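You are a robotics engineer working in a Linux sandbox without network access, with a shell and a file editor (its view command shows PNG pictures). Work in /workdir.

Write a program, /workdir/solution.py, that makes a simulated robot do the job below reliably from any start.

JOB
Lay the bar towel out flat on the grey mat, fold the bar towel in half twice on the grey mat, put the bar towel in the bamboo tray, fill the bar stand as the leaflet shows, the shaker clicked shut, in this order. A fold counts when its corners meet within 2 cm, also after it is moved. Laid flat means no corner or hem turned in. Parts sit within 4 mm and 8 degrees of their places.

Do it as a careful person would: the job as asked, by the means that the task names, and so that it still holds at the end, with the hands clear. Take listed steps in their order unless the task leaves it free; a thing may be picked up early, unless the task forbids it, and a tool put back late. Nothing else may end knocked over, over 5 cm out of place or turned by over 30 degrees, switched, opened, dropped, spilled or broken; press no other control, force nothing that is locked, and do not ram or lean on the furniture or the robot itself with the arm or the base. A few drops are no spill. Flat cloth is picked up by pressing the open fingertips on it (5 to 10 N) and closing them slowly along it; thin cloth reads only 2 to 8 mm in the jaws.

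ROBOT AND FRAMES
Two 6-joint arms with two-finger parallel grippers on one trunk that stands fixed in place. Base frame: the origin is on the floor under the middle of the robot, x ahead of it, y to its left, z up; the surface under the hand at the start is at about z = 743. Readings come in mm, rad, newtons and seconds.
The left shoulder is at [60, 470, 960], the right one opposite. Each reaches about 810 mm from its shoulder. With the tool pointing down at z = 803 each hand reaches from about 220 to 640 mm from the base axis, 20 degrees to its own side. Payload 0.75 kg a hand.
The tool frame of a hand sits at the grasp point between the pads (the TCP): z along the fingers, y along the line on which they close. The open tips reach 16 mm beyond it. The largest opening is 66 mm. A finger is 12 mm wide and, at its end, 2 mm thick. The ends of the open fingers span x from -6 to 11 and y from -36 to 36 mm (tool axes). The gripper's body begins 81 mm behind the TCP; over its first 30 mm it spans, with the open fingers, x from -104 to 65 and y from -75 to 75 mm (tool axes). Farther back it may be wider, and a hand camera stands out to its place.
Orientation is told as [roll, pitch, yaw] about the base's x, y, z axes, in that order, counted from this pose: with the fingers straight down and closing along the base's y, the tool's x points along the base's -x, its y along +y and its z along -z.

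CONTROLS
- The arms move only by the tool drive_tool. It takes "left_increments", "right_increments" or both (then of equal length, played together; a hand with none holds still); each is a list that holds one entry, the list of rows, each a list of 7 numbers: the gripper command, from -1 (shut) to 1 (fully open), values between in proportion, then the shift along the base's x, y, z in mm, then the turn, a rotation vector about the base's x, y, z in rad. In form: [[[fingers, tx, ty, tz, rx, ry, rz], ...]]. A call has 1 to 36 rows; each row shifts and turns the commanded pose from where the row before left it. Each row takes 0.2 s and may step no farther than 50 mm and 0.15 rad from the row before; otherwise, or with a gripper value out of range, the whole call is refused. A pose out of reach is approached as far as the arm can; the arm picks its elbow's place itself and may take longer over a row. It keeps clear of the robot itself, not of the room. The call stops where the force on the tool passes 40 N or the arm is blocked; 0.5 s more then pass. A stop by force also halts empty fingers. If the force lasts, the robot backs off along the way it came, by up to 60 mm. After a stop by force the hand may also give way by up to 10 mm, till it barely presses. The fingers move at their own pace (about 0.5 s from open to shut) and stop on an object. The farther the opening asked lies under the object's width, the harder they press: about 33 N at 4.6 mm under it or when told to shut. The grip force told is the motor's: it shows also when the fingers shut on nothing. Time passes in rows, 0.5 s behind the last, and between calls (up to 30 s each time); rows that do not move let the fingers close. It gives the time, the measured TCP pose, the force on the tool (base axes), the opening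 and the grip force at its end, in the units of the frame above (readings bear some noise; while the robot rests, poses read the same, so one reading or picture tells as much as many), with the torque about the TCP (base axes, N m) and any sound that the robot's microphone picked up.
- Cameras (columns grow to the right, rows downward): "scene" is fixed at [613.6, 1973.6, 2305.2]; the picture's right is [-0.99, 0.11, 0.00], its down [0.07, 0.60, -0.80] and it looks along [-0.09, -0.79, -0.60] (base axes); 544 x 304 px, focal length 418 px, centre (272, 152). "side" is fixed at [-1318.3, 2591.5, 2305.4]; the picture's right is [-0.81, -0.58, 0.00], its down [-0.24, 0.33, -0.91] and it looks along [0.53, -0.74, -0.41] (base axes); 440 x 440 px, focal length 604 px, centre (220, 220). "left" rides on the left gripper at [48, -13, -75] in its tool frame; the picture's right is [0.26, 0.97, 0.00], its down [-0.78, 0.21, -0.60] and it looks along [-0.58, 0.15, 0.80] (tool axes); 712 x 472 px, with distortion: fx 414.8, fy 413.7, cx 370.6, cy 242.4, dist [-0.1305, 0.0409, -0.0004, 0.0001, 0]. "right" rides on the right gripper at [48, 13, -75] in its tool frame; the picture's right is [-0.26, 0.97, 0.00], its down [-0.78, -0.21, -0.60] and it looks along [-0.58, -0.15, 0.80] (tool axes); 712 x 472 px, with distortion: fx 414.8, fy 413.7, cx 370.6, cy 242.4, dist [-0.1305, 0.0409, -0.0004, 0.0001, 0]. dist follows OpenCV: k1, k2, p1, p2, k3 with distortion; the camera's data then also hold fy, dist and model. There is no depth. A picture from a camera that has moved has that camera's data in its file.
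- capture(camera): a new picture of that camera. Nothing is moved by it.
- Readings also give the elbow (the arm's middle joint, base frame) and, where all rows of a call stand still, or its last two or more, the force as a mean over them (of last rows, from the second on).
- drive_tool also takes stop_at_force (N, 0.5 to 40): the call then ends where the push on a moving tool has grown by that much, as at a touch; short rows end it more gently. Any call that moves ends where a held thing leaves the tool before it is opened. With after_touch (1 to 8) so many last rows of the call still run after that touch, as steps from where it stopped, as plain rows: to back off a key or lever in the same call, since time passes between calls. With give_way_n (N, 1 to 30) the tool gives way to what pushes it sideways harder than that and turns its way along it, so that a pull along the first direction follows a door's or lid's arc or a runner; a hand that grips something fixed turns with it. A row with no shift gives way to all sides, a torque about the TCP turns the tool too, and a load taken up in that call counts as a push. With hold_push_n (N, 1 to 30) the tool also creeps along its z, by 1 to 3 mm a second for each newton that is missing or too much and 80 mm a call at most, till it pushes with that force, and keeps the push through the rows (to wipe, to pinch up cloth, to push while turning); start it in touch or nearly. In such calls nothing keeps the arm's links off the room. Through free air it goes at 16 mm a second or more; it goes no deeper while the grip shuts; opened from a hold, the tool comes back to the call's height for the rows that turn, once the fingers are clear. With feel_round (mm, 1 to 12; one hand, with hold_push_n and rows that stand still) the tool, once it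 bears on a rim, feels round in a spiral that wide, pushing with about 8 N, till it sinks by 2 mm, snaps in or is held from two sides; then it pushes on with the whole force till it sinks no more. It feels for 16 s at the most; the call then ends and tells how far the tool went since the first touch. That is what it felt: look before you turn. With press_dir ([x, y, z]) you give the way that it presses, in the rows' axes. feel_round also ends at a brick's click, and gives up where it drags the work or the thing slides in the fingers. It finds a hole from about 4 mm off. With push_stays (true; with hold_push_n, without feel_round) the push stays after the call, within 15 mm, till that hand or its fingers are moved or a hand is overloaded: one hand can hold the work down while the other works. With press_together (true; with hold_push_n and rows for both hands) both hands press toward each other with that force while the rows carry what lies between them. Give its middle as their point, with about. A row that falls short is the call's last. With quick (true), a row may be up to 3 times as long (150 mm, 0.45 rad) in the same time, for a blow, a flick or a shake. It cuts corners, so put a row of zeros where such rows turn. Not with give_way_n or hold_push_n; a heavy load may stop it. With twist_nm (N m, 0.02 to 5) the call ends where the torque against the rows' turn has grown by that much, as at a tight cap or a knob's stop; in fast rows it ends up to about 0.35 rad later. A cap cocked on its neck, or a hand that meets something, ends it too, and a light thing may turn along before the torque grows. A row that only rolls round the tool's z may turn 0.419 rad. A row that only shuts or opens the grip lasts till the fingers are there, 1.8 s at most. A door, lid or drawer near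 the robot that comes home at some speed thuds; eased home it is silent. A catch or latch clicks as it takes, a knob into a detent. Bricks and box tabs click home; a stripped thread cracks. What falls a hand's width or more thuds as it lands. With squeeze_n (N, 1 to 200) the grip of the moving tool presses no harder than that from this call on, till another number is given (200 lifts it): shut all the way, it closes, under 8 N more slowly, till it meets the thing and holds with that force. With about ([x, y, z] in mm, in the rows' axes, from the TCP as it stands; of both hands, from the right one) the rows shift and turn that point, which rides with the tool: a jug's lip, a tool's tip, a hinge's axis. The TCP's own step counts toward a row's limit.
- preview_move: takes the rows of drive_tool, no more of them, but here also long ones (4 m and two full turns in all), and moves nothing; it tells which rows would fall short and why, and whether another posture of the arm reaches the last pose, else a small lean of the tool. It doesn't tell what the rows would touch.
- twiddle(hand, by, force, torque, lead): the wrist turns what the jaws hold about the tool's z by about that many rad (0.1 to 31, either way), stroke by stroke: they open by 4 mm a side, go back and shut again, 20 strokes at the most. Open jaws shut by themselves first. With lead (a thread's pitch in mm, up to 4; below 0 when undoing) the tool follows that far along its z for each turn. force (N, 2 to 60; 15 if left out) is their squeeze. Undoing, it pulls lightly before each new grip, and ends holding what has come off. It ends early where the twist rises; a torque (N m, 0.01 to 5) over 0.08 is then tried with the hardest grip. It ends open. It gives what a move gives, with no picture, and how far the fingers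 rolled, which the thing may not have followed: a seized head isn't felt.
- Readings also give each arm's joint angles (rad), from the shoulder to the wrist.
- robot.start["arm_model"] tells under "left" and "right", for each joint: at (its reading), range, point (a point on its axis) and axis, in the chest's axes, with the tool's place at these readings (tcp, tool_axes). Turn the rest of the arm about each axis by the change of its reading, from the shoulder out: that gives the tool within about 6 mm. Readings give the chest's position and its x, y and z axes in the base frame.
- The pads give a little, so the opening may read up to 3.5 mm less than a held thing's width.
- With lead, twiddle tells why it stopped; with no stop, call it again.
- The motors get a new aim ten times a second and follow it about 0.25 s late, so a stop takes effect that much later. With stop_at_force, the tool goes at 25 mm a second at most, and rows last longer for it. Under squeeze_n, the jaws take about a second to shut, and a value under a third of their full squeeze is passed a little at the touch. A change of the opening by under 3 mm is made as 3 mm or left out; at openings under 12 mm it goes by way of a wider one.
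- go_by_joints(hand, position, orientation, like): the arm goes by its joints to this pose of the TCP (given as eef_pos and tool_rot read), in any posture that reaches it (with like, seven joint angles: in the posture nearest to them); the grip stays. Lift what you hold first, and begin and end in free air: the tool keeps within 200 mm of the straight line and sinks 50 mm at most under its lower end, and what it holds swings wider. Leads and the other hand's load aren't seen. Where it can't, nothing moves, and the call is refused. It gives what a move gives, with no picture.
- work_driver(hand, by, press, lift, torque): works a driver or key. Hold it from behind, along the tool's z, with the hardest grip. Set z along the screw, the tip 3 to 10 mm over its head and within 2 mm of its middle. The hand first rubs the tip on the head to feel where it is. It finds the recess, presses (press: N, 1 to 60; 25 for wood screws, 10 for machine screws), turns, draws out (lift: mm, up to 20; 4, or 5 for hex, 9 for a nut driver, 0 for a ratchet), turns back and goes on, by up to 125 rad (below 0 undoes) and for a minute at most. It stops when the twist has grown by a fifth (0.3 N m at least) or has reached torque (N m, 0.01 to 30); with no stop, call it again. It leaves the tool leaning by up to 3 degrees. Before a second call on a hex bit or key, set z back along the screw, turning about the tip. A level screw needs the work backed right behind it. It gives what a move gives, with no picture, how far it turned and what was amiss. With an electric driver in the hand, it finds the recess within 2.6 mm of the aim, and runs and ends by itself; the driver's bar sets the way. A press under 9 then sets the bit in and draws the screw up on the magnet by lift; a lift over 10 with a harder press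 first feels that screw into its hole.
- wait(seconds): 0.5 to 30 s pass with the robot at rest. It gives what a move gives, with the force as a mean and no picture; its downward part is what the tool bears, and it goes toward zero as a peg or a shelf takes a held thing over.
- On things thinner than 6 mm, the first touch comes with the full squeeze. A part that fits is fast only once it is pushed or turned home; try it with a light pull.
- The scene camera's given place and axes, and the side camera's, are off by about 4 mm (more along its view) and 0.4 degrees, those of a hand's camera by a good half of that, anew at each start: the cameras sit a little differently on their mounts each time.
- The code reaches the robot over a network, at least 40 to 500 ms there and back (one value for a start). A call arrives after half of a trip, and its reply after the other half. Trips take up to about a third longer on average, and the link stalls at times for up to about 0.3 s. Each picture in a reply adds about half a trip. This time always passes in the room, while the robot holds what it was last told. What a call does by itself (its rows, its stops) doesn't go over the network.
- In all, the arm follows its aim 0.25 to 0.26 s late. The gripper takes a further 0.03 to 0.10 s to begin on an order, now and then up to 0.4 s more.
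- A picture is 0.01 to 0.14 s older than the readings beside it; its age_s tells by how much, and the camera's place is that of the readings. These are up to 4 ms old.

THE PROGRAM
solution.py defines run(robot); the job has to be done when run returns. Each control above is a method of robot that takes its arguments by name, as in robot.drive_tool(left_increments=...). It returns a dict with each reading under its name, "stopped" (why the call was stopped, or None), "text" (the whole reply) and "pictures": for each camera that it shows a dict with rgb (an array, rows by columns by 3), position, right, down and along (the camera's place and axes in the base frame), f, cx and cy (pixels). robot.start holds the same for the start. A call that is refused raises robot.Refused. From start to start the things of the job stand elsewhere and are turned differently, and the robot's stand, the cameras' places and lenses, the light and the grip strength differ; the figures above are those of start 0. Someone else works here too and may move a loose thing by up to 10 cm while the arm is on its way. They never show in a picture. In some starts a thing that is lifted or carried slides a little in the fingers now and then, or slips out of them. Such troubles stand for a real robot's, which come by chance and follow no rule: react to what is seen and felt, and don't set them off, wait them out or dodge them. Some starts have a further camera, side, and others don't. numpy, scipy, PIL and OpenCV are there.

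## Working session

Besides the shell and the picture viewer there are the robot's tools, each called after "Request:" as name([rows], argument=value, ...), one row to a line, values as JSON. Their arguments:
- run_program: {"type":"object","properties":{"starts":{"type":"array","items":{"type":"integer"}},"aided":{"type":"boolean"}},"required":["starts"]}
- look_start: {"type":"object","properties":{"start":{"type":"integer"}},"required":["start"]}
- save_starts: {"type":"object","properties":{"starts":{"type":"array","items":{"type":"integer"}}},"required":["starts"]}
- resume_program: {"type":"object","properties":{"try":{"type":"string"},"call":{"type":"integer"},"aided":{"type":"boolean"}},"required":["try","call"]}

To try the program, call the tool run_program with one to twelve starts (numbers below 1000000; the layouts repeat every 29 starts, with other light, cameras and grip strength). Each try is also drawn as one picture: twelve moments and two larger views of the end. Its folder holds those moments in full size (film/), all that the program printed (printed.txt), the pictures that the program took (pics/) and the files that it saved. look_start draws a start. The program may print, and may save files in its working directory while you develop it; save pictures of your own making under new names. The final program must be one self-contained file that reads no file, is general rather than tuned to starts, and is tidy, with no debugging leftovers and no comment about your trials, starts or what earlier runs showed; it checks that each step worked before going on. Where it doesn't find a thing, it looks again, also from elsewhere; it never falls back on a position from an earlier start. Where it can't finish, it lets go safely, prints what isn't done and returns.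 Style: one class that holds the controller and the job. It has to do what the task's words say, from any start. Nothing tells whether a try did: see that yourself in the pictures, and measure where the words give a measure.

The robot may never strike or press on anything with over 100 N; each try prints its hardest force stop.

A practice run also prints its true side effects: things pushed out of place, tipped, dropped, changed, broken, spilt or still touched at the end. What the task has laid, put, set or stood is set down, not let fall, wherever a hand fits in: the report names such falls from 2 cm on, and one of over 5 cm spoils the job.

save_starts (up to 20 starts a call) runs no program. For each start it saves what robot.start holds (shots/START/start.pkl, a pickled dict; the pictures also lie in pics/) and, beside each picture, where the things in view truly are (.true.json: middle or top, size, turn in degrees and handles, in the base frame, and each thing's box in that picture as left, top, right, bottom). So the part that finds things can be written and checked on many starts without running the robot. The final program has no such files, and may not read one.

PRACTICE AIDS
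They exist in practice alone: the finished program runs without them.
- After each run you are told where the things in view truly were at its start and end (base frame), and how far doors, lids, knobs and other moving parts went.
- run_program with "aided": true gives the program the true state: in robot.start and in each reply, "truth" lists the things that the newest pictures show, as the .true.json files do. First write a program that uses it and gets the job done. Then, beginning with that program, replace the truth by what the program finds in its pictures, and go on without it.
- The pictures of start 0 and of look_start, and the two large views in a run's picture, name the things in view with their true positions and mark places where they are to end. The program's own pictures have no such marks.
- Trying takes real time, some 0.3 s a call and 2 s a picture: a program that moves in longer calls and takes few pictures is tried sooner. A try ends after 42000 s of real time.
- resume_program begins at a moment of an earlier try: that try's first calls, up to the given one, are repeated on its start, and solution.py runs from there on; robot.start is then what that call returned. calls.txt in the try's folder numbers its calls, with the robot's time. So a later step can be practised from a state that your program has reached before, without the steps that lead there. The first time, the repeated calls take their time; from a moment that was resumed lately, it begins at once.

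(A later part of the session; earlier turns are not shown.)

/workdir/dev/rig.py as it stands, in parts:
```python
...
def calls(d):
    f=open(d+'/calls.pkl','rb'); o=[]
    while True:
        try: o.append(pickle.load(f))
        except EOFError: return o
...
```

View /workdir/view/b.jpg

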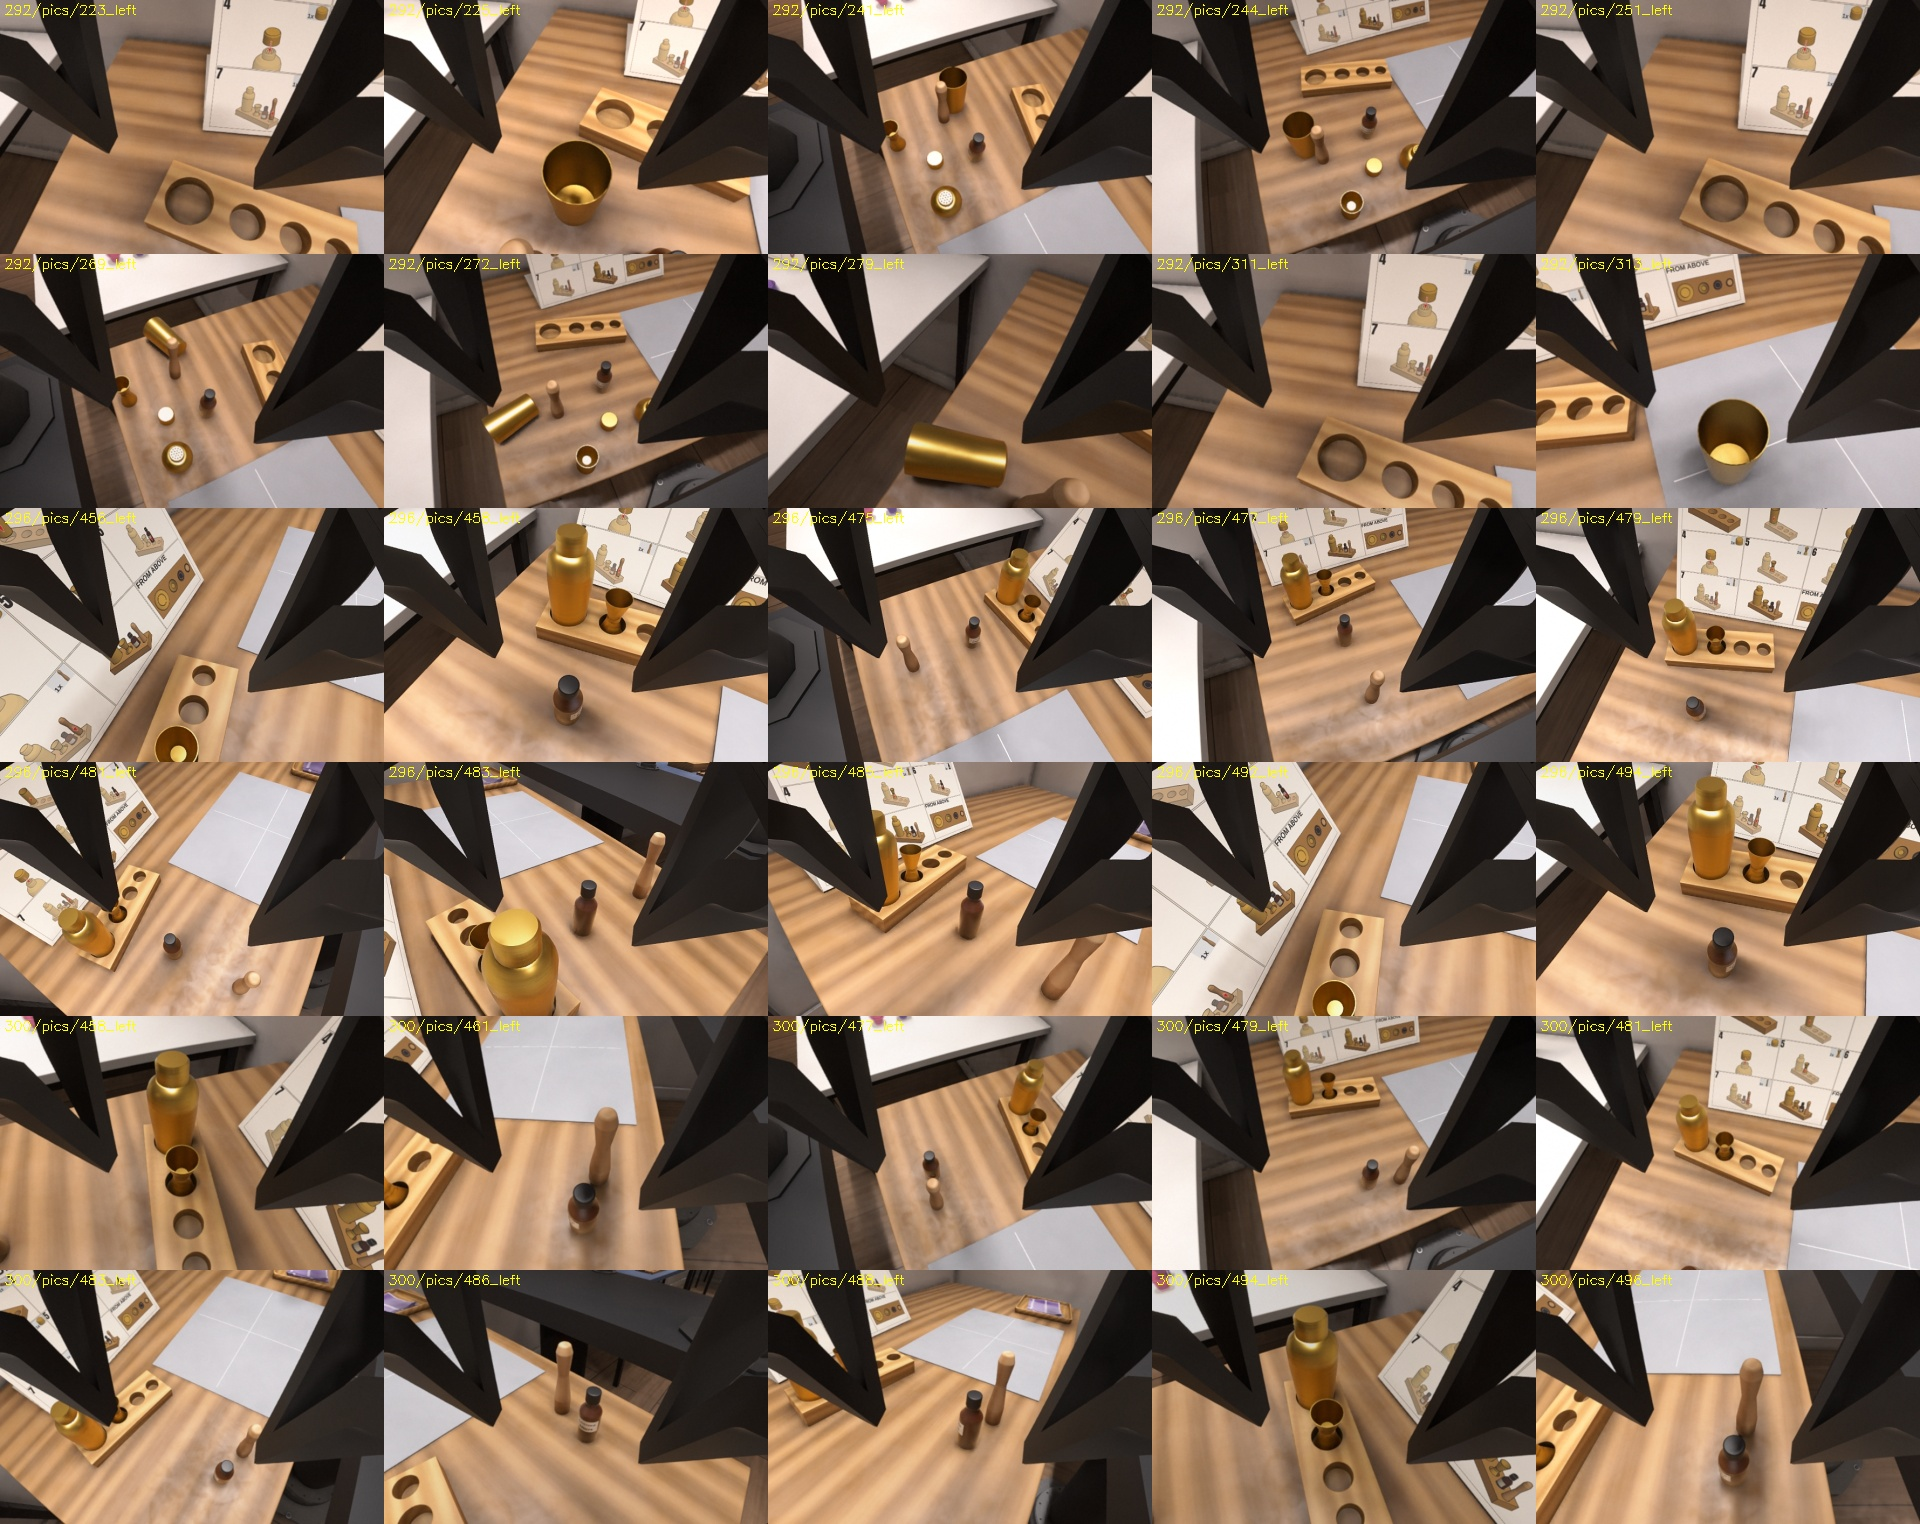

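View /workdir/view/a.jpg

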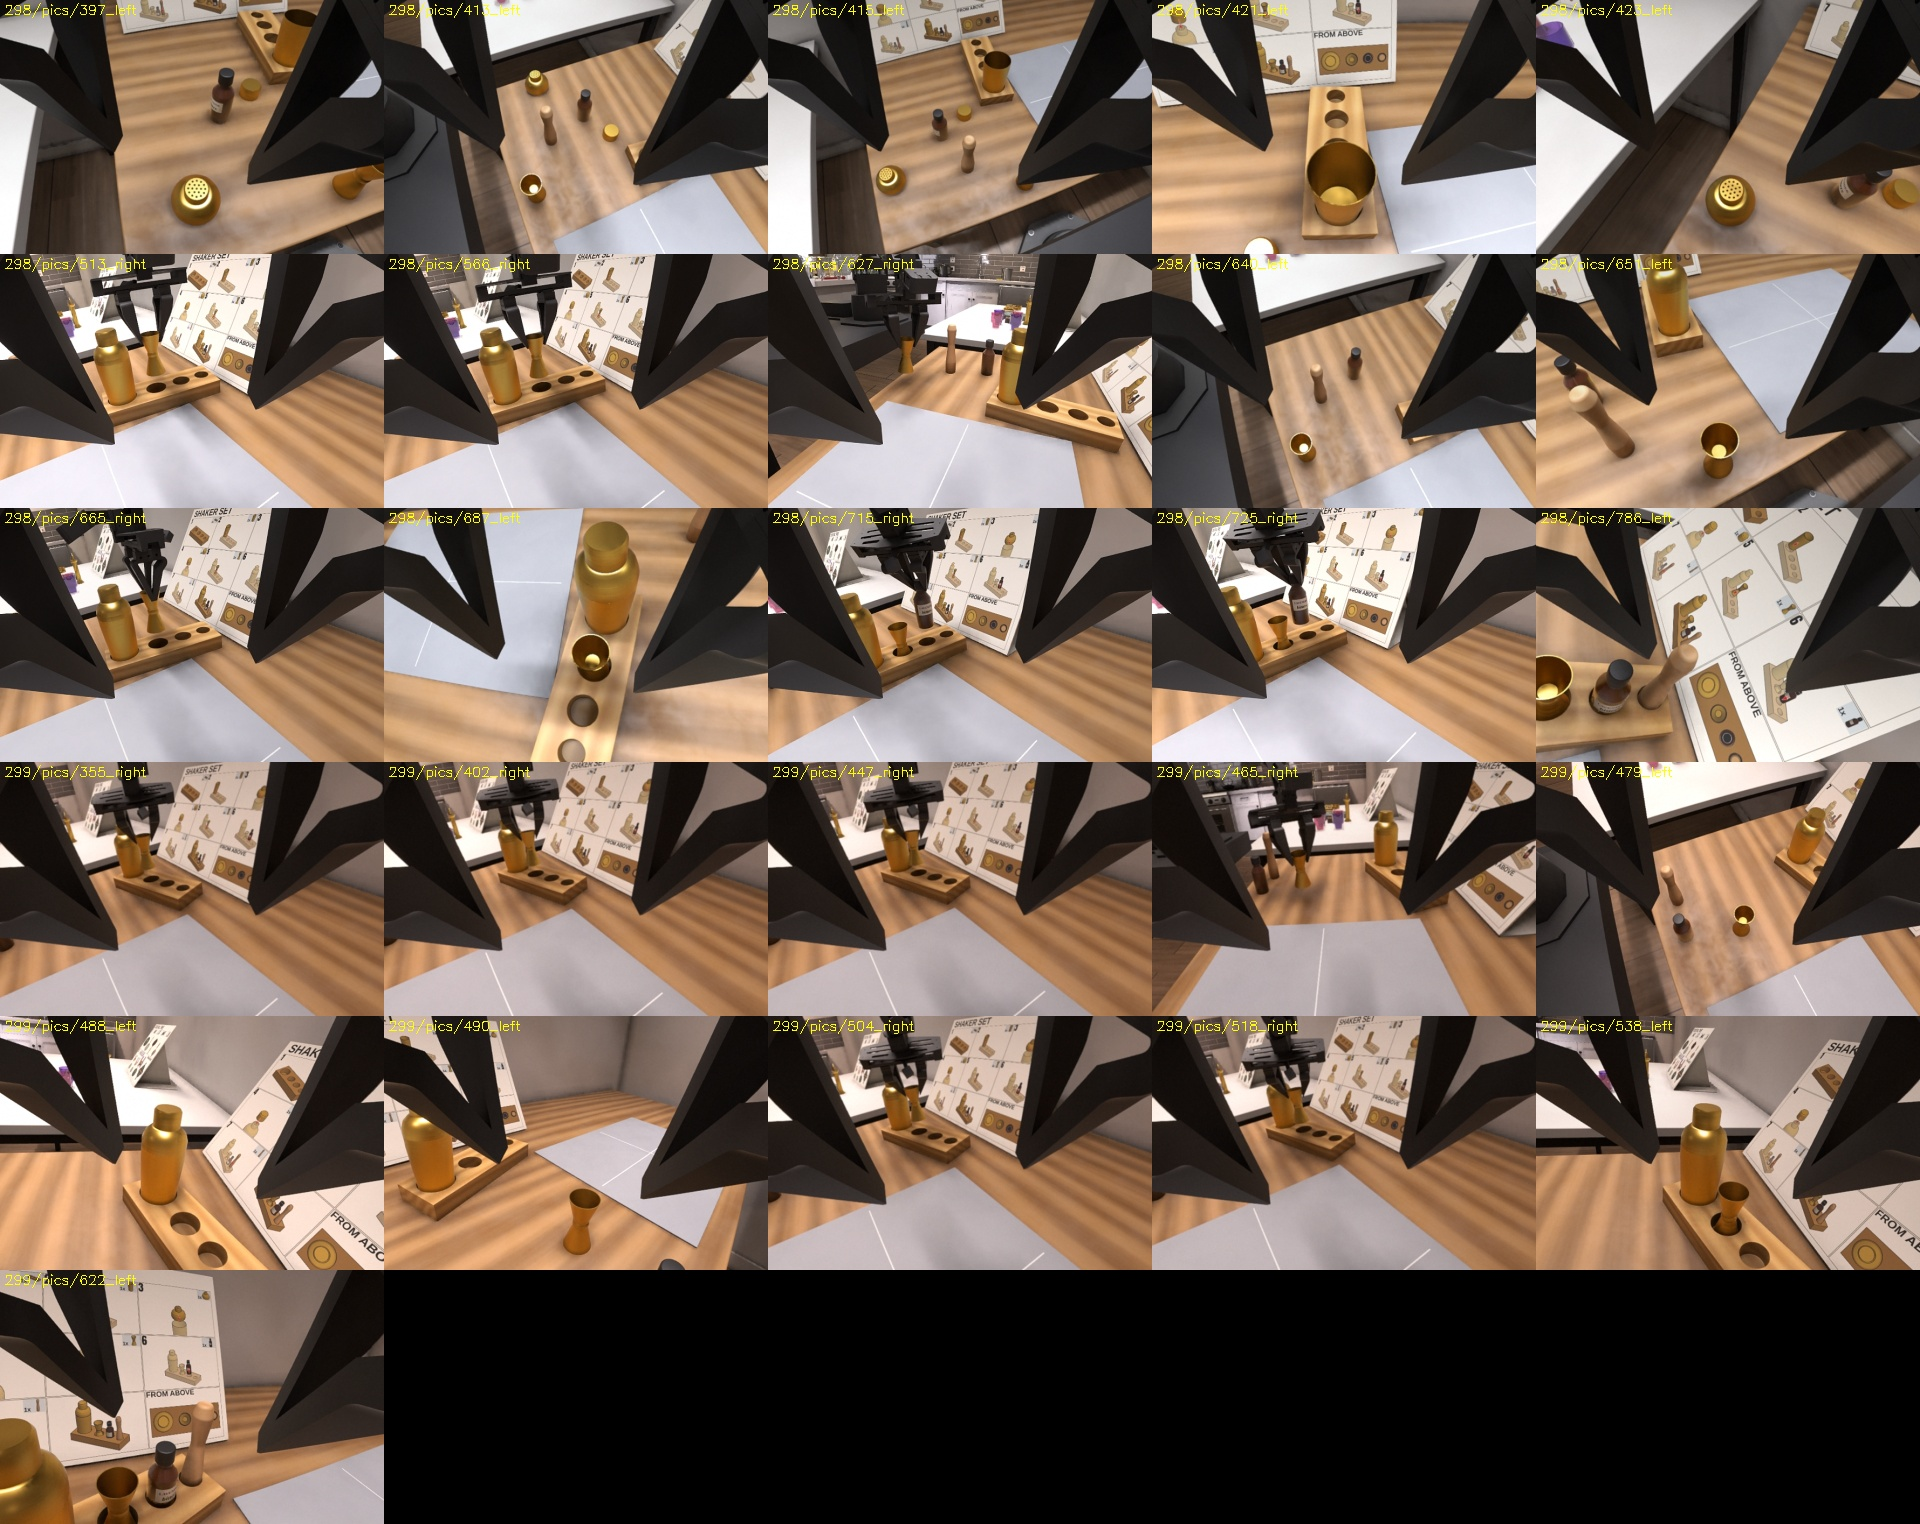

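```bash
cd /workdir && wc -l src/*; cat src/60_bar.py
```

```text
    92 src/00_head.py
   262 src/05_funcs.py
   247 src/10_arm.py
   180 src/20_calib.py
   226 src/30_cloth_vision.py
   494 src/40_towel.py
   261 src/50_bar_vision.py
   389 src/60_bar.py
    28 src/90_main.py
  2179 total

    # ------------------------------------------------------------------ filling the stand

    def room(self, points, skip=()):
        """How far points stay from the robot's beam, the tray's rim and the bar things, also while they rise.

        The low rim needs only half as much room as the rest.
        """
        gaps = [np.maximum(points[:, 0] - BEAM_X, points[:, 2] - BEAM_Z).min()]
        if self.tray is not None:
            beside = np.abs((np.abs((points - self.tray[0]) @ self.tray[1])[:, :2] - TRAY_HALF - 3).max(1)) - 3
            gaps.append(2 * np.maximum(beside, points[:, 2] - TRAY_RIM_Z).min())
        if self.stand is not None:
            local = (points - self.stand[:3]) @ turn(self.stand[3] * UP)
            gaps.append(np.c_[np.abs(local[:, :2]) - STAND_HALF, local[:, 2]].max(1).min())
        for name, foot in self.parts.items():
            if name not in skip:
                local = points - foot
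                gaps.append((np.c_[local[:, 2], norm(local[:, :2])][:, None] - PROFILES[name]).max(2).min())
        return min(gaps)

    def seat(self, name):
        """Where a part's foot belongs."""
        if name in SITS_ON:
            top = self.parts[SITS_ON[name]] + PROFILES[SITS_ON[name]][-1, 0] * UP
        else:
            top = self.stand[:3] + HOLES[name][0] * compass(self.stand[3])
        return top - GRIPS[name][1] * UP

    def free_place(self, name):
        """The place among the bar things that leaves most room around a part."""
        places = [np.array([x, self.mat[1] + y, TABLE_Z]) for x in range(300, 521, 20) for y in range(270, 531, 20)]
        return max(places, key=lambda place: self.room(place[None], [name]))

    def grip_room(self, name, place, heading, lean):
        """How far the open hand stays from the things around a part that stands at a place."""
        hand = placed(grip_pose(name, place, heading, lean), hand_shape(min(grip_width(name) + 16, FULL_OPENING)))
        return self.room(hand, [name] + [under for under, foot in self.parts.items() if norm((foot - place)[:2]) < 10])

    def route(self, name, goal, lean, first, last):
        """Poses that carry a part, clear of the others, from over its place to over a goal."""
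        foot = self.parts[name]
        asides = wrap(last - self.outward("left", goal)), wrap(first - self.outward("left", foot))
        position, rotation = grip_pose(name, 0, 0, lean)
        shape = np.r_[hand_shape(grip_width(name)), (ring(-10, PROFILES[name][:, 1].max())[0] - position) @ rotation]
        level, stations = goal[2] + GRIPS[name][1] + 25, []
        for place, aside in zip(np.linspace(goal, foot, 20), np.linspace(*asides, 20)):
            stations.append([place, self.outward("left", place) + aside])
            while self.room(placed(self.aloft("left", *grip_pose(name, at_height(place, level), stations[-1][1], lean)),
                                   shape), [name]) < 14:
                level += 10
            for station in stations[-2:]:
                station[0] = at_height(station[0], level)
        return [self.aloft("left", *grip_pose(name, place, heading, lean)) for place, heading in stations[::-1]]

    def grip_merit(self, name, place, heading, lean):
        """How well the arm reaches a grip on a part at a place, and clears the things around it."""
        pose = grip_pose(name, place, heading, lean)
        postures = [self.reach("left", raised(pose, rise)) for rise in (-10, 30, 70)]
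        if any(joints is None or abs(joints[5]) > 2.8 for joints in postures):
            return -np.inf
        # A leaning hand cannot pass through a straight wrist without a flip of the forearm.
        if np.ptp(postures, axis=0).max() > 1 or lean and postures[0][4] < 0.15:
            return -np.inf
        room = self.grip_room(name, place, heading, lean)
        stretch = norm(placed(pose, -200 * UP) - self.shoulder("left"))
        return (min(room, 14) + min(room, 30) / 8 - max(stretch - 560, 0) / 10
                - wrap(heading - self.outward("left", place)) ** 2 / 2)

    def plan_move(self, name, goal, twist=None):
        """The lean and the two headings of a grip that best clears the other parts; it may have to turn the part."""
        plans = []
        headings = np.radians(np.arange(0, 360, 6))
        for lean in np.arange(0.0, 0.75, 0.1):
            taking = [self.grip_merit(name, self.parts[name], heading - (twist or 0), lean) for heading in headings]
            for i, heading in enumerate(headings):
                first = np.argmax(taking) if twist is None else i
                total = taking[first] + self.grip_merit(name, goal, heading, lean) - 8 * lean
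                plans.append((total, lean, headings[first] - (twist or 0), heading))
        total, *plan = max(plans)
        self.say('plan', name, total, np.degrees(plan))  #DBG
        if total == -np.inf:
            raise Trouble(f"the {name} cannot be brought to its place")
        return plan

    def plan_raising(self, name, start, goal):
        """Heading and lean of a grip on a fallen part, and of that grip at a goal, with the part tipped upright.

        Where no such grip has room, the part stays on its side and is only turned to suit the next try.
        """
        def merit(grip, heading, lean):
            points = placed((grip, attitude(heading, lean)), body - PAD)
            # The leaflet leans back from behind the mat's far edge.
            ahead = (points - self.mat) @ [1, 0, -0.5] - MAT_HALF[0]
            if self.room(points, [name]) < 8 or points[:, 2].min() < MAT_Z + 10 or ahead.max() > 50:
                return -np.inf
            return self.grip_merit(name, grip - GRIPS[name][0] * UP, heading, lean) - 4 * lean ** 2

        body = np.array([point - back * UP for point in hand_shape(0) if point[2] < -70 for back in (0, 45, 90, 135)])
        plans = []
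        for way in (1, -1):
            for lean in np.arange(-0.85, 0.9, 0.1):
                taking, tipped = (bearing(-way * self.fallen[1][:, 2]), lean), lean - way * np.pi / 2
                ends = [(merit(goal, heading, tipped), heading, tipped) for heading in np.radians(range(0, 360, 10))]
                best, *leaving = max(ends + [(-5, self.outward("left", goal) + np.pi / 2, lean)])
                plans.append((merit(start, *taking) + best, taking, leaving))
        total, *plan = max(plans)
        self.say('raising', name, total, np.degrees(plan).ravel(), start, goal)  #DBG
        if total < -5:
            raise Trouble(f"the {name} has fallen where it cannot be picked up")
        return plan

    def look_over(self, place, heading, lean):
        """A picture from the empty left hand, over a place and higher than all the parts."""
        self.opening["left"] = FULL_OPENING
        self.swing({"left": self.aloft("left", at_height(place, OVER_BAR_Z), attitude(heading, lean))})
        return self.look("left")

    def look_down_at(self, target, heading, lean):
        return self.look_over(target - (30 + (OVER_BAR_Z - target[2]) * np.tan(lean)) * compass(heading), heading, lean)

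    def check_part(self, name, view):
        """Make sure that a view shows a part near its known place, and note its exact place."""
        foot, quality = self.fit_part([view], name, self.parts[name])
        self.say('check', name, foot - self.parts[name], quality, self.off(name, foot), self.tr(name).get('tilt'))  #DBG
        if quality < GOOD_FIT:
            raise Trouble(f"the {name} is not where it should be")
        self.parts[name] = foot

    def check_stand(self, name, heading, lean):
        """Find the stand's exact place, with the hand held as it will work at a part's seat. Tells the view."""
        for aside, lean in ((0, lean), (1.2, 0.1), (-1.2, 0.1)):
            view = self.look_down_at(at_height(self.seat(name), STAND_Z), heading + aside, lean)
            stand, quality = self.fit_stand([view], self.stand)
            self.say('stand', (stand - self.stand) * [1, 1, 1, 100], stand[2], quality)  #DBG
            if quality > GOOD_FIT:
                break
        else:
            raise Trouble("the stand is not where it was")
        for seated in self.seated:
            self.parts[seated] = self.parts[seated] + (stand - self.stand)[:3]
        self.stand = stand
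        return view

    def label_turn(self):
        """Look at the bottle from all round. Tells how far to turn it for its label to face the stand's front."""
        headings = self.outward("left", self.parts["bottle"]) + np.array([-2.3, -0.9, 0.9, 2.3])
        views = [self.look_over(self.parts["bottle"] - 150 * compass(heading), heading, 0.25) for heading in headings]
        self.say('label', np.degrees(wrap(self.see_label(views) - self.mat_yaw - np.radians(self.tr('bottle')['yaw'] - 90))))  #DBG
        return wrap(self.stand[3] - np.pi / 2 - self.see_label(views))

    def levers(self, point):
        """How a point of the left tool moves with each joint."""
        position, rotation, points, axes = self.chain("left", self.joints("left"))
        return np.cross(axes, position + rotation @ point - points)

    def lower(self, point, target, gate, least):
        """Lower a point of the left tool toward a target till something bears it, or it is at the least height.

        Waist and wrist, which have little play, keep it over the target, with most care at the height of the gate.
        Tells the height that is left.
        """
        for _ in range(40):
            miss = target - placed(self.pose("left"), point)
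            self.say('   lower', -miss, 0, self.force('left'))  #DBG
            if self.force("left")[2] > TOUCH_FORCE or -miss[2] < least + 1:
                break
            drop = np.clip((-miss[2] - gate) / 3, 3.5, 10)
            if 0 < -miss[2] - gate < 7 and norm(miss[:2]) > 0.9:
                drop = 1.5
            joints = self.reach("left", raised(self.pose("left"), -drop), self.joints("left"))
            if joints is None:
                raise Trouble("the left hand is at the end of its reach")
            joints += np.linalg.pinv(self.levers(point)[:, :2].T * [1, 0, 0, 0, 1, 0]) @ (0.7 * miss[:2])
            if self.follow({"left": [joints]}):
                raise Trouble("the left hand was stopped on its way down")
        return -miss[2]

    def holds_part(self):
        return self.gap("left") > self.opening["left"] + 2

    def grip_part(self, name, grip, rotation):
        """Come down on a part and grip it at a point of its axis."""
        position = grip - rotation @ PAD
        self.opening["left"] = grip_width(name) + 16
        self.glide({"left": [self.aloft("left", at_height(position, OVER_BAR_Z), rotation)]}, 20)
        for rise in (0, 3):
            self.glide({"left": [(position + 35 * UP, rotation)]}, 20)
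            if self.lower(PAD, grip + rise * UP, 0, 0) > 6:
                raise Trouble(f"the fingers did not get down to the {name}")
            self.set_fingers(["left"], grip_width(name) - 10, 5)
            self.say('grip', self.gap('left'), grip_width(name))  #DBG
            if self.gap("left") < grip_width(name) + 5:
                break
            self.set_fingers(["left"], grip_width(name) + 16, 2)
        if abs(self.gap("left") - grip_width(name)) > 5:
            raise Trouble(f"the fingers missed the {name}")

    def take_part(self, name, heading, lean):
        """Grip an upright part after a last look at it, and note its pose in the tool frame."""
        height = GRIPS[name][0]
        self.check_part(name, self.look_down_at(self.parts[name] + height / 2 * UP, heading, lean))
        self.grip_part(name, self.parts[name] + height * UP, attitude(heading, lean))
        position, rotation = self.pose("left")
        foot = (self.parts[name] - position) @ rotation
        self.held = foot - [0, (foot + height * rotation[2])[1], 0], rotation.T

    def carry_part(self, name, poses):
        """Lift a part gently, and lead it through poses."""
        for path, step in ((poses[:1], 10), (poses[1:], 25)):
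            if self.glide({"left": path}, step) or not self.holds_part():
                raise Trouble(f"the {name} slipped or was stopped on its way")

    def press(self, point, force):
        """Press straight down with a point of the left tool, and let up again."""
        joints, bend = self.joints("left"), -force * self.levers(point)[:, 2] / 1000 * JOINT_GIVE
        slack = np.clip(self.slack["left"] + bend / JOINT_PLAY, -1, 1) - self.slack["left"]
        self.drive({"left": increments([self.aim_of("left", joints + part * bend, self.slack["left"] + part * slack)
                                        for part in (0, 0.25, 0.5, 0.75, 1, 1, 1, 1, 0.5, 0)])})
        self.say('press', force, placed(self.pose('left'), point) - placed(self.true_pose('left', joints), point), self.now['left_contact_force'], self.clicks, self.now['stopped'])  #DBG

    def click_home(self, point):
        """Press ever harder with a point of the left tool till a click is heard. Tells whether it was."""
        for force in (10, 17, 23, 28, 33):
            if not self.clicks:
                self.press(point, force)
        return self.clicks > 0

    def close_cap(self, heading, lean):
        """Press the cap home with the shut fingertips, as it would slide in a grip."""
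        top, rotation, tip = self.parts["cap"] + PROFILES["cap"][-1, 0] * UP, attitude(heading, lean), lowest_tip(lean)
        self.set_fingers(["left"], 0, 3)
        self.glide({"left": [(top + 20 * UP - rotation @ tip, rotation)]}, 10)
        done = abs(self.lower(tip, top, 0, -10)) < 7 and self.click_home(tip)
        self.clear_hand()
        if not done:
            raise Trouble("the cap does not click shut")

    def hover(self, name, place, rotation):
        """Hold a part over a place and see from two sides how it sits in the fingers. Tells the views."""
        self.glide({"left": [(place + 32 * UP - rotation @ self.held[0], rotation)]}, 15)
        views = [self.side_view(place), self.look("left")]
        self.fit_held(name, views)
        return views

    def set_down(self, name, place, depth, rotation):
        """Lower a held part, upright, to a place at some depth under a rim. Tells the height that is left."""
        tilt = np.cross(rotation @ self.held[1][:, 2], UP)
        plain, upright = ((place - way @ self.held[0], way) for way in (rotation, turn(tilt) @ rotation))
        tilted = name != "cap" or norm(tilt) > 0.1
        pose = upright if tilted and self.in_reach("left", upright, (-5, depth + 20)) else plain
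        self.glide({"left": [raised(pose, depth + 20)]}, 15)
        return self.lower(self.held[0], place, depth, -12)

    def insert(self, name, rotation):
        """Set a held part into its seat; where it meets the rim, lift it and try a little aside, along a spiral."""
        depth, self.clicks = GRIPS[name][1], 0
        for attempt in range(9):
            views = self.hover(name, self.seat(name) + depth * UP, rotation)
            if name == "cap":
                foot, quality = self.fit_part(views, "dome", self.parts["dome"], 3)
                self.say('refit', foot - self.parts["dome"], quality, self.off("dome", foot))  #DBG
                if quality > GOOD_FIT:
                    self.parts["dome"] = foot
            aside = np.sqrt(attempt) * compass(self.stand[3] + 2.4 * (attempt - 1))
            height = self.set_down(name, self.seat(name) + aside, depth, rotation)
            self.say('height', 0, height, self.clicks)  #DBG
            if not self.holds_part():
                break
            if height < 6 and (name != "dome" or self.click_home(self.held[0])):
                return
        raise Trouble(f"the {name} did not go into its place")

    def stand_part(self, name, place, rotation):
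        """Stand a held part on the table."""
        self.hover(name, place, rotation)
        self.set_down(name, place, 0, rotation)

    def bring_part(self, name, lean, first, last, place=None):
        """Bring a part to its seat, or to a place on the table. If that fails, it is put back where it stood."""
        self.take_part(name, first, lean)
        self.mark('held' + name)  #DBG
        route = self.route(name, self.seat(name) if place is None else place, lean, first, last)
        try:
            self.carry_part(name, route)
            if place is None:
                self.insert(name, attitude(last, lean))
            else:
                self.stand_part(name, place, attitude(last, lean))
        except Trouble:
            if self.holds_part():
                nearest = np.argmin([norm((pose[0] - self.pose("left")[0])[:2]) for pose in route])
                if nearest:
                    self.carry_part(name, route[nearest::-1])
                self.stand_part(name, self.parts[name], attitude(first, lean))
            raise
        self.release_part()
        self.parts[name] = self.seat(name) if place is None else place

    def raise_part(self, name):
        """Take a fallen part near its top, tip it upright high over the others, and stand it on the empty mat."""
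        end_for_end = placed(self.fallen, PROFILES[name][-1, 0] * UP), self.fallen[1] * [1, -1, -1]
        middle = (self.fallen[0] + end_for_end[0]) / 2
        view = self.look_down_at(middle, self.outward("left", middle), 0)
        self.fallen, _ = self.fit_fallen([view], name, [self.fallen, end_for_end])
        # The heavy tin would swing round in a grip at its rim.
        grip, place = (GRIPS[name][0] - 26 * (name == "tin")) * UP, self.mat + [0, 140, 0]
        taking, leaving = self.plan_raising(name, placed(self.fallen, grip), place + grip)
        part, quality = self.fit_fallen([self.look_down_at(middle, taking[0], taking[1] / 3)], name, [self.fallen])
        self.say('refit', part[0] - self.fallen[0], 100 * part[1][:, 2], quality, self.off(name, placed(part, PROFILES[name][-1, 0] / 2 * UP) - PROFILES[name][-1, 0] / 2 * UP), self.tr(name).get('tilt'))  #DBG
        if quality < GOOD_FIT:
            raise Trouble(f"the {name} does not lie where it lay")
        self.grip_part(name, placed(part, grip), attitude(*taking))
        self.carry_part(name, [self.aloft("left", *raised(self.pose("left"), rise)) for rise in (60, 250)])
        for rotation in (None, attitude(*leaving)):
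            self.swing({"left": self.aloft("left", at_height(place, OVER_BAR_Z + 100), rotation)})
        self.mark('tipped' + name)  #DBG
        upright = leaving[1] != taking[1]
        goal = place + (grip if upright else PROFILES[name][0, 1] * UP)
        self.glide({"left": [(goal + 20 * UP - rotation @ PAD, rotation)]}, 15)
        self.lower(PAD, goal, 0, -12)
        self.look('right'); self.look('left'); self.say('stood', self.off(name, place), self.tr(name).get('tilt'), self.gap('left'))  #DBG
        if not (upright and self.holds_part()):
            raise Trouble(f"the {name} is not upright")
        self.release_part()
        self.parts[name], self.fallen = place, None

    def prepare_move(self, name):
        """Plan a part's way to its seat. If that grip would graze a neighbour, first bring the part to a free place."""
        def plan():
            return self.plan_move(name, self.seat(name), self.label_turn() if name == "bottle" else None)

        def room(lean, first, _):
            return self.grip_room(name, self.parts[name], first, lean)

        direct = plan()
        if room(*direct) < 8:
            place = self.free_place(name)
            detour = self.plan_move(name, place)
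            self.say('detour', room(*direct), room(*detour), place)  #DBG
            if room(*detour) > room(*direct) + 3:
                self.bring_part(name, *detour, place)
                return plan()
        return direct

    def move_part(self, name):
        """Bring a part to its seat, and see that it is there."""
        lean, first, last = self.prepare_move(name)
        view = self.check_stand(name, last, lean)
        if name in SITS_ON:
            self.check_part(SITS_ON[name], view)
        self.bring_part(name, lean, first, last)
        if name in HOLES:
            self.check_part(name, self.check_stand(name, last, lean))
            if norm((self.parts[name] - self.seat(name))[:2]) > 10:
                raise Trouble(f"the {name} does not sit in its hole")
        elif not self.clicks:
            self.close_cap(last, lean)
        self.seated.append(name)

    def clear_hand(self):
        """Raise the left hand over all the parts."""
        position, rotation = self.pose("left")
        if position[2] < OVER_BAR_Z - 10:
            self.glide({"left": [self.aloft("left", at_height(position, OVER_BAR_Z), rotation)]}, 15)

    def release_part(self):
        """Open the left hand just enough to leave what it holds, and withdraw both hands."""
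        self.set_fingers(["left"], min(self.gap("left") + 16 + 10 * (not self.holds_part()), FULL_OPENING), 4)
        self.clear_hand()
        self.swing({"right": self.resting_pose("right")})

    def fill_stand(self):
        """Seat the parts in the leaflet's order. After any trouble, look anew for all that are still loose."""
        for _ in range(BAR_TRIES):
            missing = self.survey_bar()
            try:
                for name in list(GRIPS)[len(self.seated):]:
                    if name in missing or "stand" in missing:
                        raise Trouble(f"the {' and the '.join(missing)} cannot be found")
                    if self.fallen:
                        self.raise_part(name)
                    self.move_part(name)
                return
            except Trouble as trouble:
                self.say('Trouble:', trouble, self.now['stopped'], self.pose('left')[0])  #DBG
                reason = trouble
                self.release_part()
        raise reason
```

```bash
cd /workdir
python3 - <<'E'
import glob,os
for s,(a,b) in {292:(223,272),296:(456,477),298:(395,415),300:(458,479)}.items():
    L=[l.split() for l in open(f'runs/133_start{s}/calls.txt')]
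    P=sorted(int(os.path.basename(p).split('_')[0]) for p in glob.glob(f'runs/133_start{s}/pics/*.png') if '/000_' not in p)
    C=[int(l[0]) for l in L if l[3]=='capture']
    m=dict(zip(P,C)); inv=dict(zip(C,P))
    print(s,len(P),len(C))
    out=[]
    for i in range(m[a],m[b]+1):
        l=L[i-1]; out.append(f"{l[0]}:{float(l[1])-float(L[i-2][1]):.1f}"+(f"[pic{inv[i]}]" if i in inv else ''))
    print(' '.join(out))
E
sed -n 1,92p src/00_head.py
```

```text
292 105 105
189:0.1[pic223] 190:1.7 191:0.1[pic225] 192:1.2 193:1.4 194:0.8 195:0.8 196:0.8 197:0.8 198:0.8 199:0.8 200:0.9 201:1.6 202:1.6 203:2.0 204:0.8 205:0.8 206:2.8 207:0.1[pic241] 208:4.0 209:0.1[pic244] 210:2.0 211:0.1[pic246] 212:2.8 213:0.2[pic248] 214:15.9 215:0.1[pic251] 216:1.9 217:0.2[pic253] 218:1.1 219:1.4 220:0.8 221:0.8 222:0.8 223:0.8 224:0.8 225:0.9 226:2.2 227:2.8 228:1.6 229:1.0 230:0.8 231:0.8 232:2.3 233:0.2[pic269] 234:3.8 235:0.1[pic272]
296 111 111
409:0.1[pic456] 410:3.3 411:0.1[pic458] 412:1.2 413:1.4 414:0.9 415:0.8 416:0.9 417:0.8 418:0.9 419:0.8 420:1.8 421:2.3 422:1.4 423:1.7 424:0.8 425:0.9 426:2.2 427:0.2[pic475] 428:3.9 429:0.1[pic477]
298 153 153
348:0.3[pic395] 349:2.7 350:0.3[pic397] 351:1.4 352:2.1 353:1.0 354:1.1 355:1.0 356:1.0 357:1.0 358:1.0 359:1.8 360:1.8 361:2.7 362:1.1 363:1.0 364:4.0 365:0.3[pic413] 366:4.0 367:0.3[pic415]
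300 117 117
412:0.2[pic458] 413:5.1 414:0.3[pic461] 415:1.5 416:1.6 417:0.9 418:1.0 419:1.0 420:0.9 421:0.9 422:1.1 423:1.9 424:2.5 425:1.7 426:1.8 427:1.1 428:0.9 429:5.2 430:0.2[pic477] 431:3.8 432:0.4[pic479]
"""Fold the bar towel into its tray, then fill the bar stand as the leaflet shows.

The arms are first calibrated on the grey mat with the hand cameras, which then find all the things of the job.
The towel is opened corner by corner, laid out, folded lengthwise and across, and drawn into the tray.
The left hand sets the bar parts into the stand, while the right one watches from the side.

Lengths are in mm and angles in rad. A pose is a pair (position, rotation matrix) in the base frame.
A view is a picture with its camera's data; a chart is a picture redrawn on a level plane, as seen from above.
"""
from contextlib import suppress

import cv2
import numpy as np
from scipy import ndimage
from scipy.optimize import least_squares
from scipy.spatial.transform import Rotation

HANDS = ("left", "right")
SIDE = {"left": 1, "right": -1}
OTHER = {"left": "right", "right": "left"}
UP = np.array([0.0, 0.0, 1.0])
FINGERS_DOWN = np.diag([-1.0, 1.0, -1.0])

JOINTS = [0, 1, 3, 4, 5, 6]
# How far each joint trails its command: by friction, and for each N m of load by more friction and by yielding.
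JOINT_PLAY = np.array([2.7, 7.0, 2.0, 2.6, 4.2, 2.4]) * 1e-3
LOAD_PLAY = 1.8e-3
JOINT_GIVE = np.array([8.0, 4.5, 5.5, 12.0, 12.0, 0.0]) * 1e-3
# Expected size of an arm's errors: joint zeros, bending per N m of its own weight, shift of its foot.
ARM_ERROR = np.r_[np.radians([1, 1, 1, 3, 3, 3]), np.radians([0.01, 0.1, 0.2, 0.3, 0.6, 0.3]), 6, 3, 2]
# The front and the top of the beam that bears the arms.
BEAM_X, BEAM_Z = 175.0, 836.0

FULL_OPENING = 66.0
TIP = np.array([3.5, 0.0, 15.7])
PAD = np.array([3.0, 0.0, 8.0])
# Straight edges of a finger in the tool frame; y counts outward from the pad.
FINGER_EDGES = np.array([[[7.0, 0.0, 15.65], [0.0, 0.0, 15.69]],
                         [[-2.91, 0.32, 12.0], [-12.57, 2.97, -15.0]],
                         [[8.78, 3.97, 12.0], [13.31, 13.18, -10.0]]])

TABLE_Z = 740.0
MAT_Z = 743.0
MAT_HALF = np.array([170.0, 220.0])
CLOTH_Z = MAT_Z + 1
TRAY_Z = 746.0
TRAY_RIM_Z = 762.0
TRAY_HALF = np.array([101.5, 126.5])
CHART_ORIGIN = np.array([160.0, -720.0, 0.0])
CHART_SIZE = (720, 1400)

TOWEL_HALF = np.array([137.0, 187.0])
# How far the outermost stripes lie from the two long hems.
STRIPE_MARGINS = (15.3, 23.3)
STRIPE_PITCH = 58.85
SPREAD_TRIES = 24
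TOWEL_TRIES = 4
PINCH_FORCE = 5.5
# The score of a corner that lies flat, and the least opening that fingers with cloth between them read.
FLAT_CORNER = 0.55
CLOTH_GAP = 0.25
# The width of cloth that a pinch gathers.
PLEAT = 52.0
# The strip is the towel folded once; the back is the closed side of a fold.
STRIP_LEAN = 0.25
STRIP_MIDDLE = 68.0
HEM_GRIP = {"bite": 26.0, "thickness": 2.0}
BACK_GRIP = {"bite": 22.0, "thickness": 14.0, "nudge": 12.0}
BACK_ROLL = -0.3
EDGE_ROLL = 0.35

# Outlines of the round bar parts: pairs of height and radius, from the foot up.
PROFILES = {name: np.array(profile, float) for name, profile in {
    "tin": [(0, 24.5), (75, 27.6), (100, 27.7)],
    "dome": [(0, 26.5), (7.9, 26.5), (8, 28.8), (18, 28.8), (26, 26), (32, 20), (36, 12.6), (48.5, 12)],
    "cap": [(0, 16.8), (20, 16.8), (23, 14.8)],
    "jigger": [(0, 17.5), (35, 9), (39, 9), (74, 17.2)],
    "bottle": [(0, 14), (3, 15.4), (55, 15.5), (67, 7.5), (72.9, 7.5), (73, 9.3), (90, 9.3)],
    "muddler": [(0, 12.5), (30, 13), (72, 8), (84, 8), (107, 11), (114, 11), (123, 8.6), (125, 5)]}.items()}
# The stand's holes: distance along it from its middle, and radius.
HOLES = {"tin": (-74.7, 27.1), "jigger": (-8.2, 19.6), "bottle": (43.9, 17.2), "muddler": (89.3, 14.6)}
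STAND_HALF = np.array([110.0, 40.0])
STAND_Z = 770.0
OVER_BAR_Z = 940.0
BAR_TRIES = 12
GOOD_FIT, SURE_FIT = 0.5, 0.65
TOUCH_FORCE = 6.0
LABEL_DEGREES = 125
# For each part, in the leaflet's order: the height at which it is gripped, and how deep it sinks into its seat.
GRIPS = {"tin": (94, 22), "dome": (46.5, 8), "cap": (16, 13.5),
         "jigger": (69, 22), "bottle": (81, 22), "muddler": (111, 22)}
SITS_ON = {"dome": "tin", "cap": "dome"}
```

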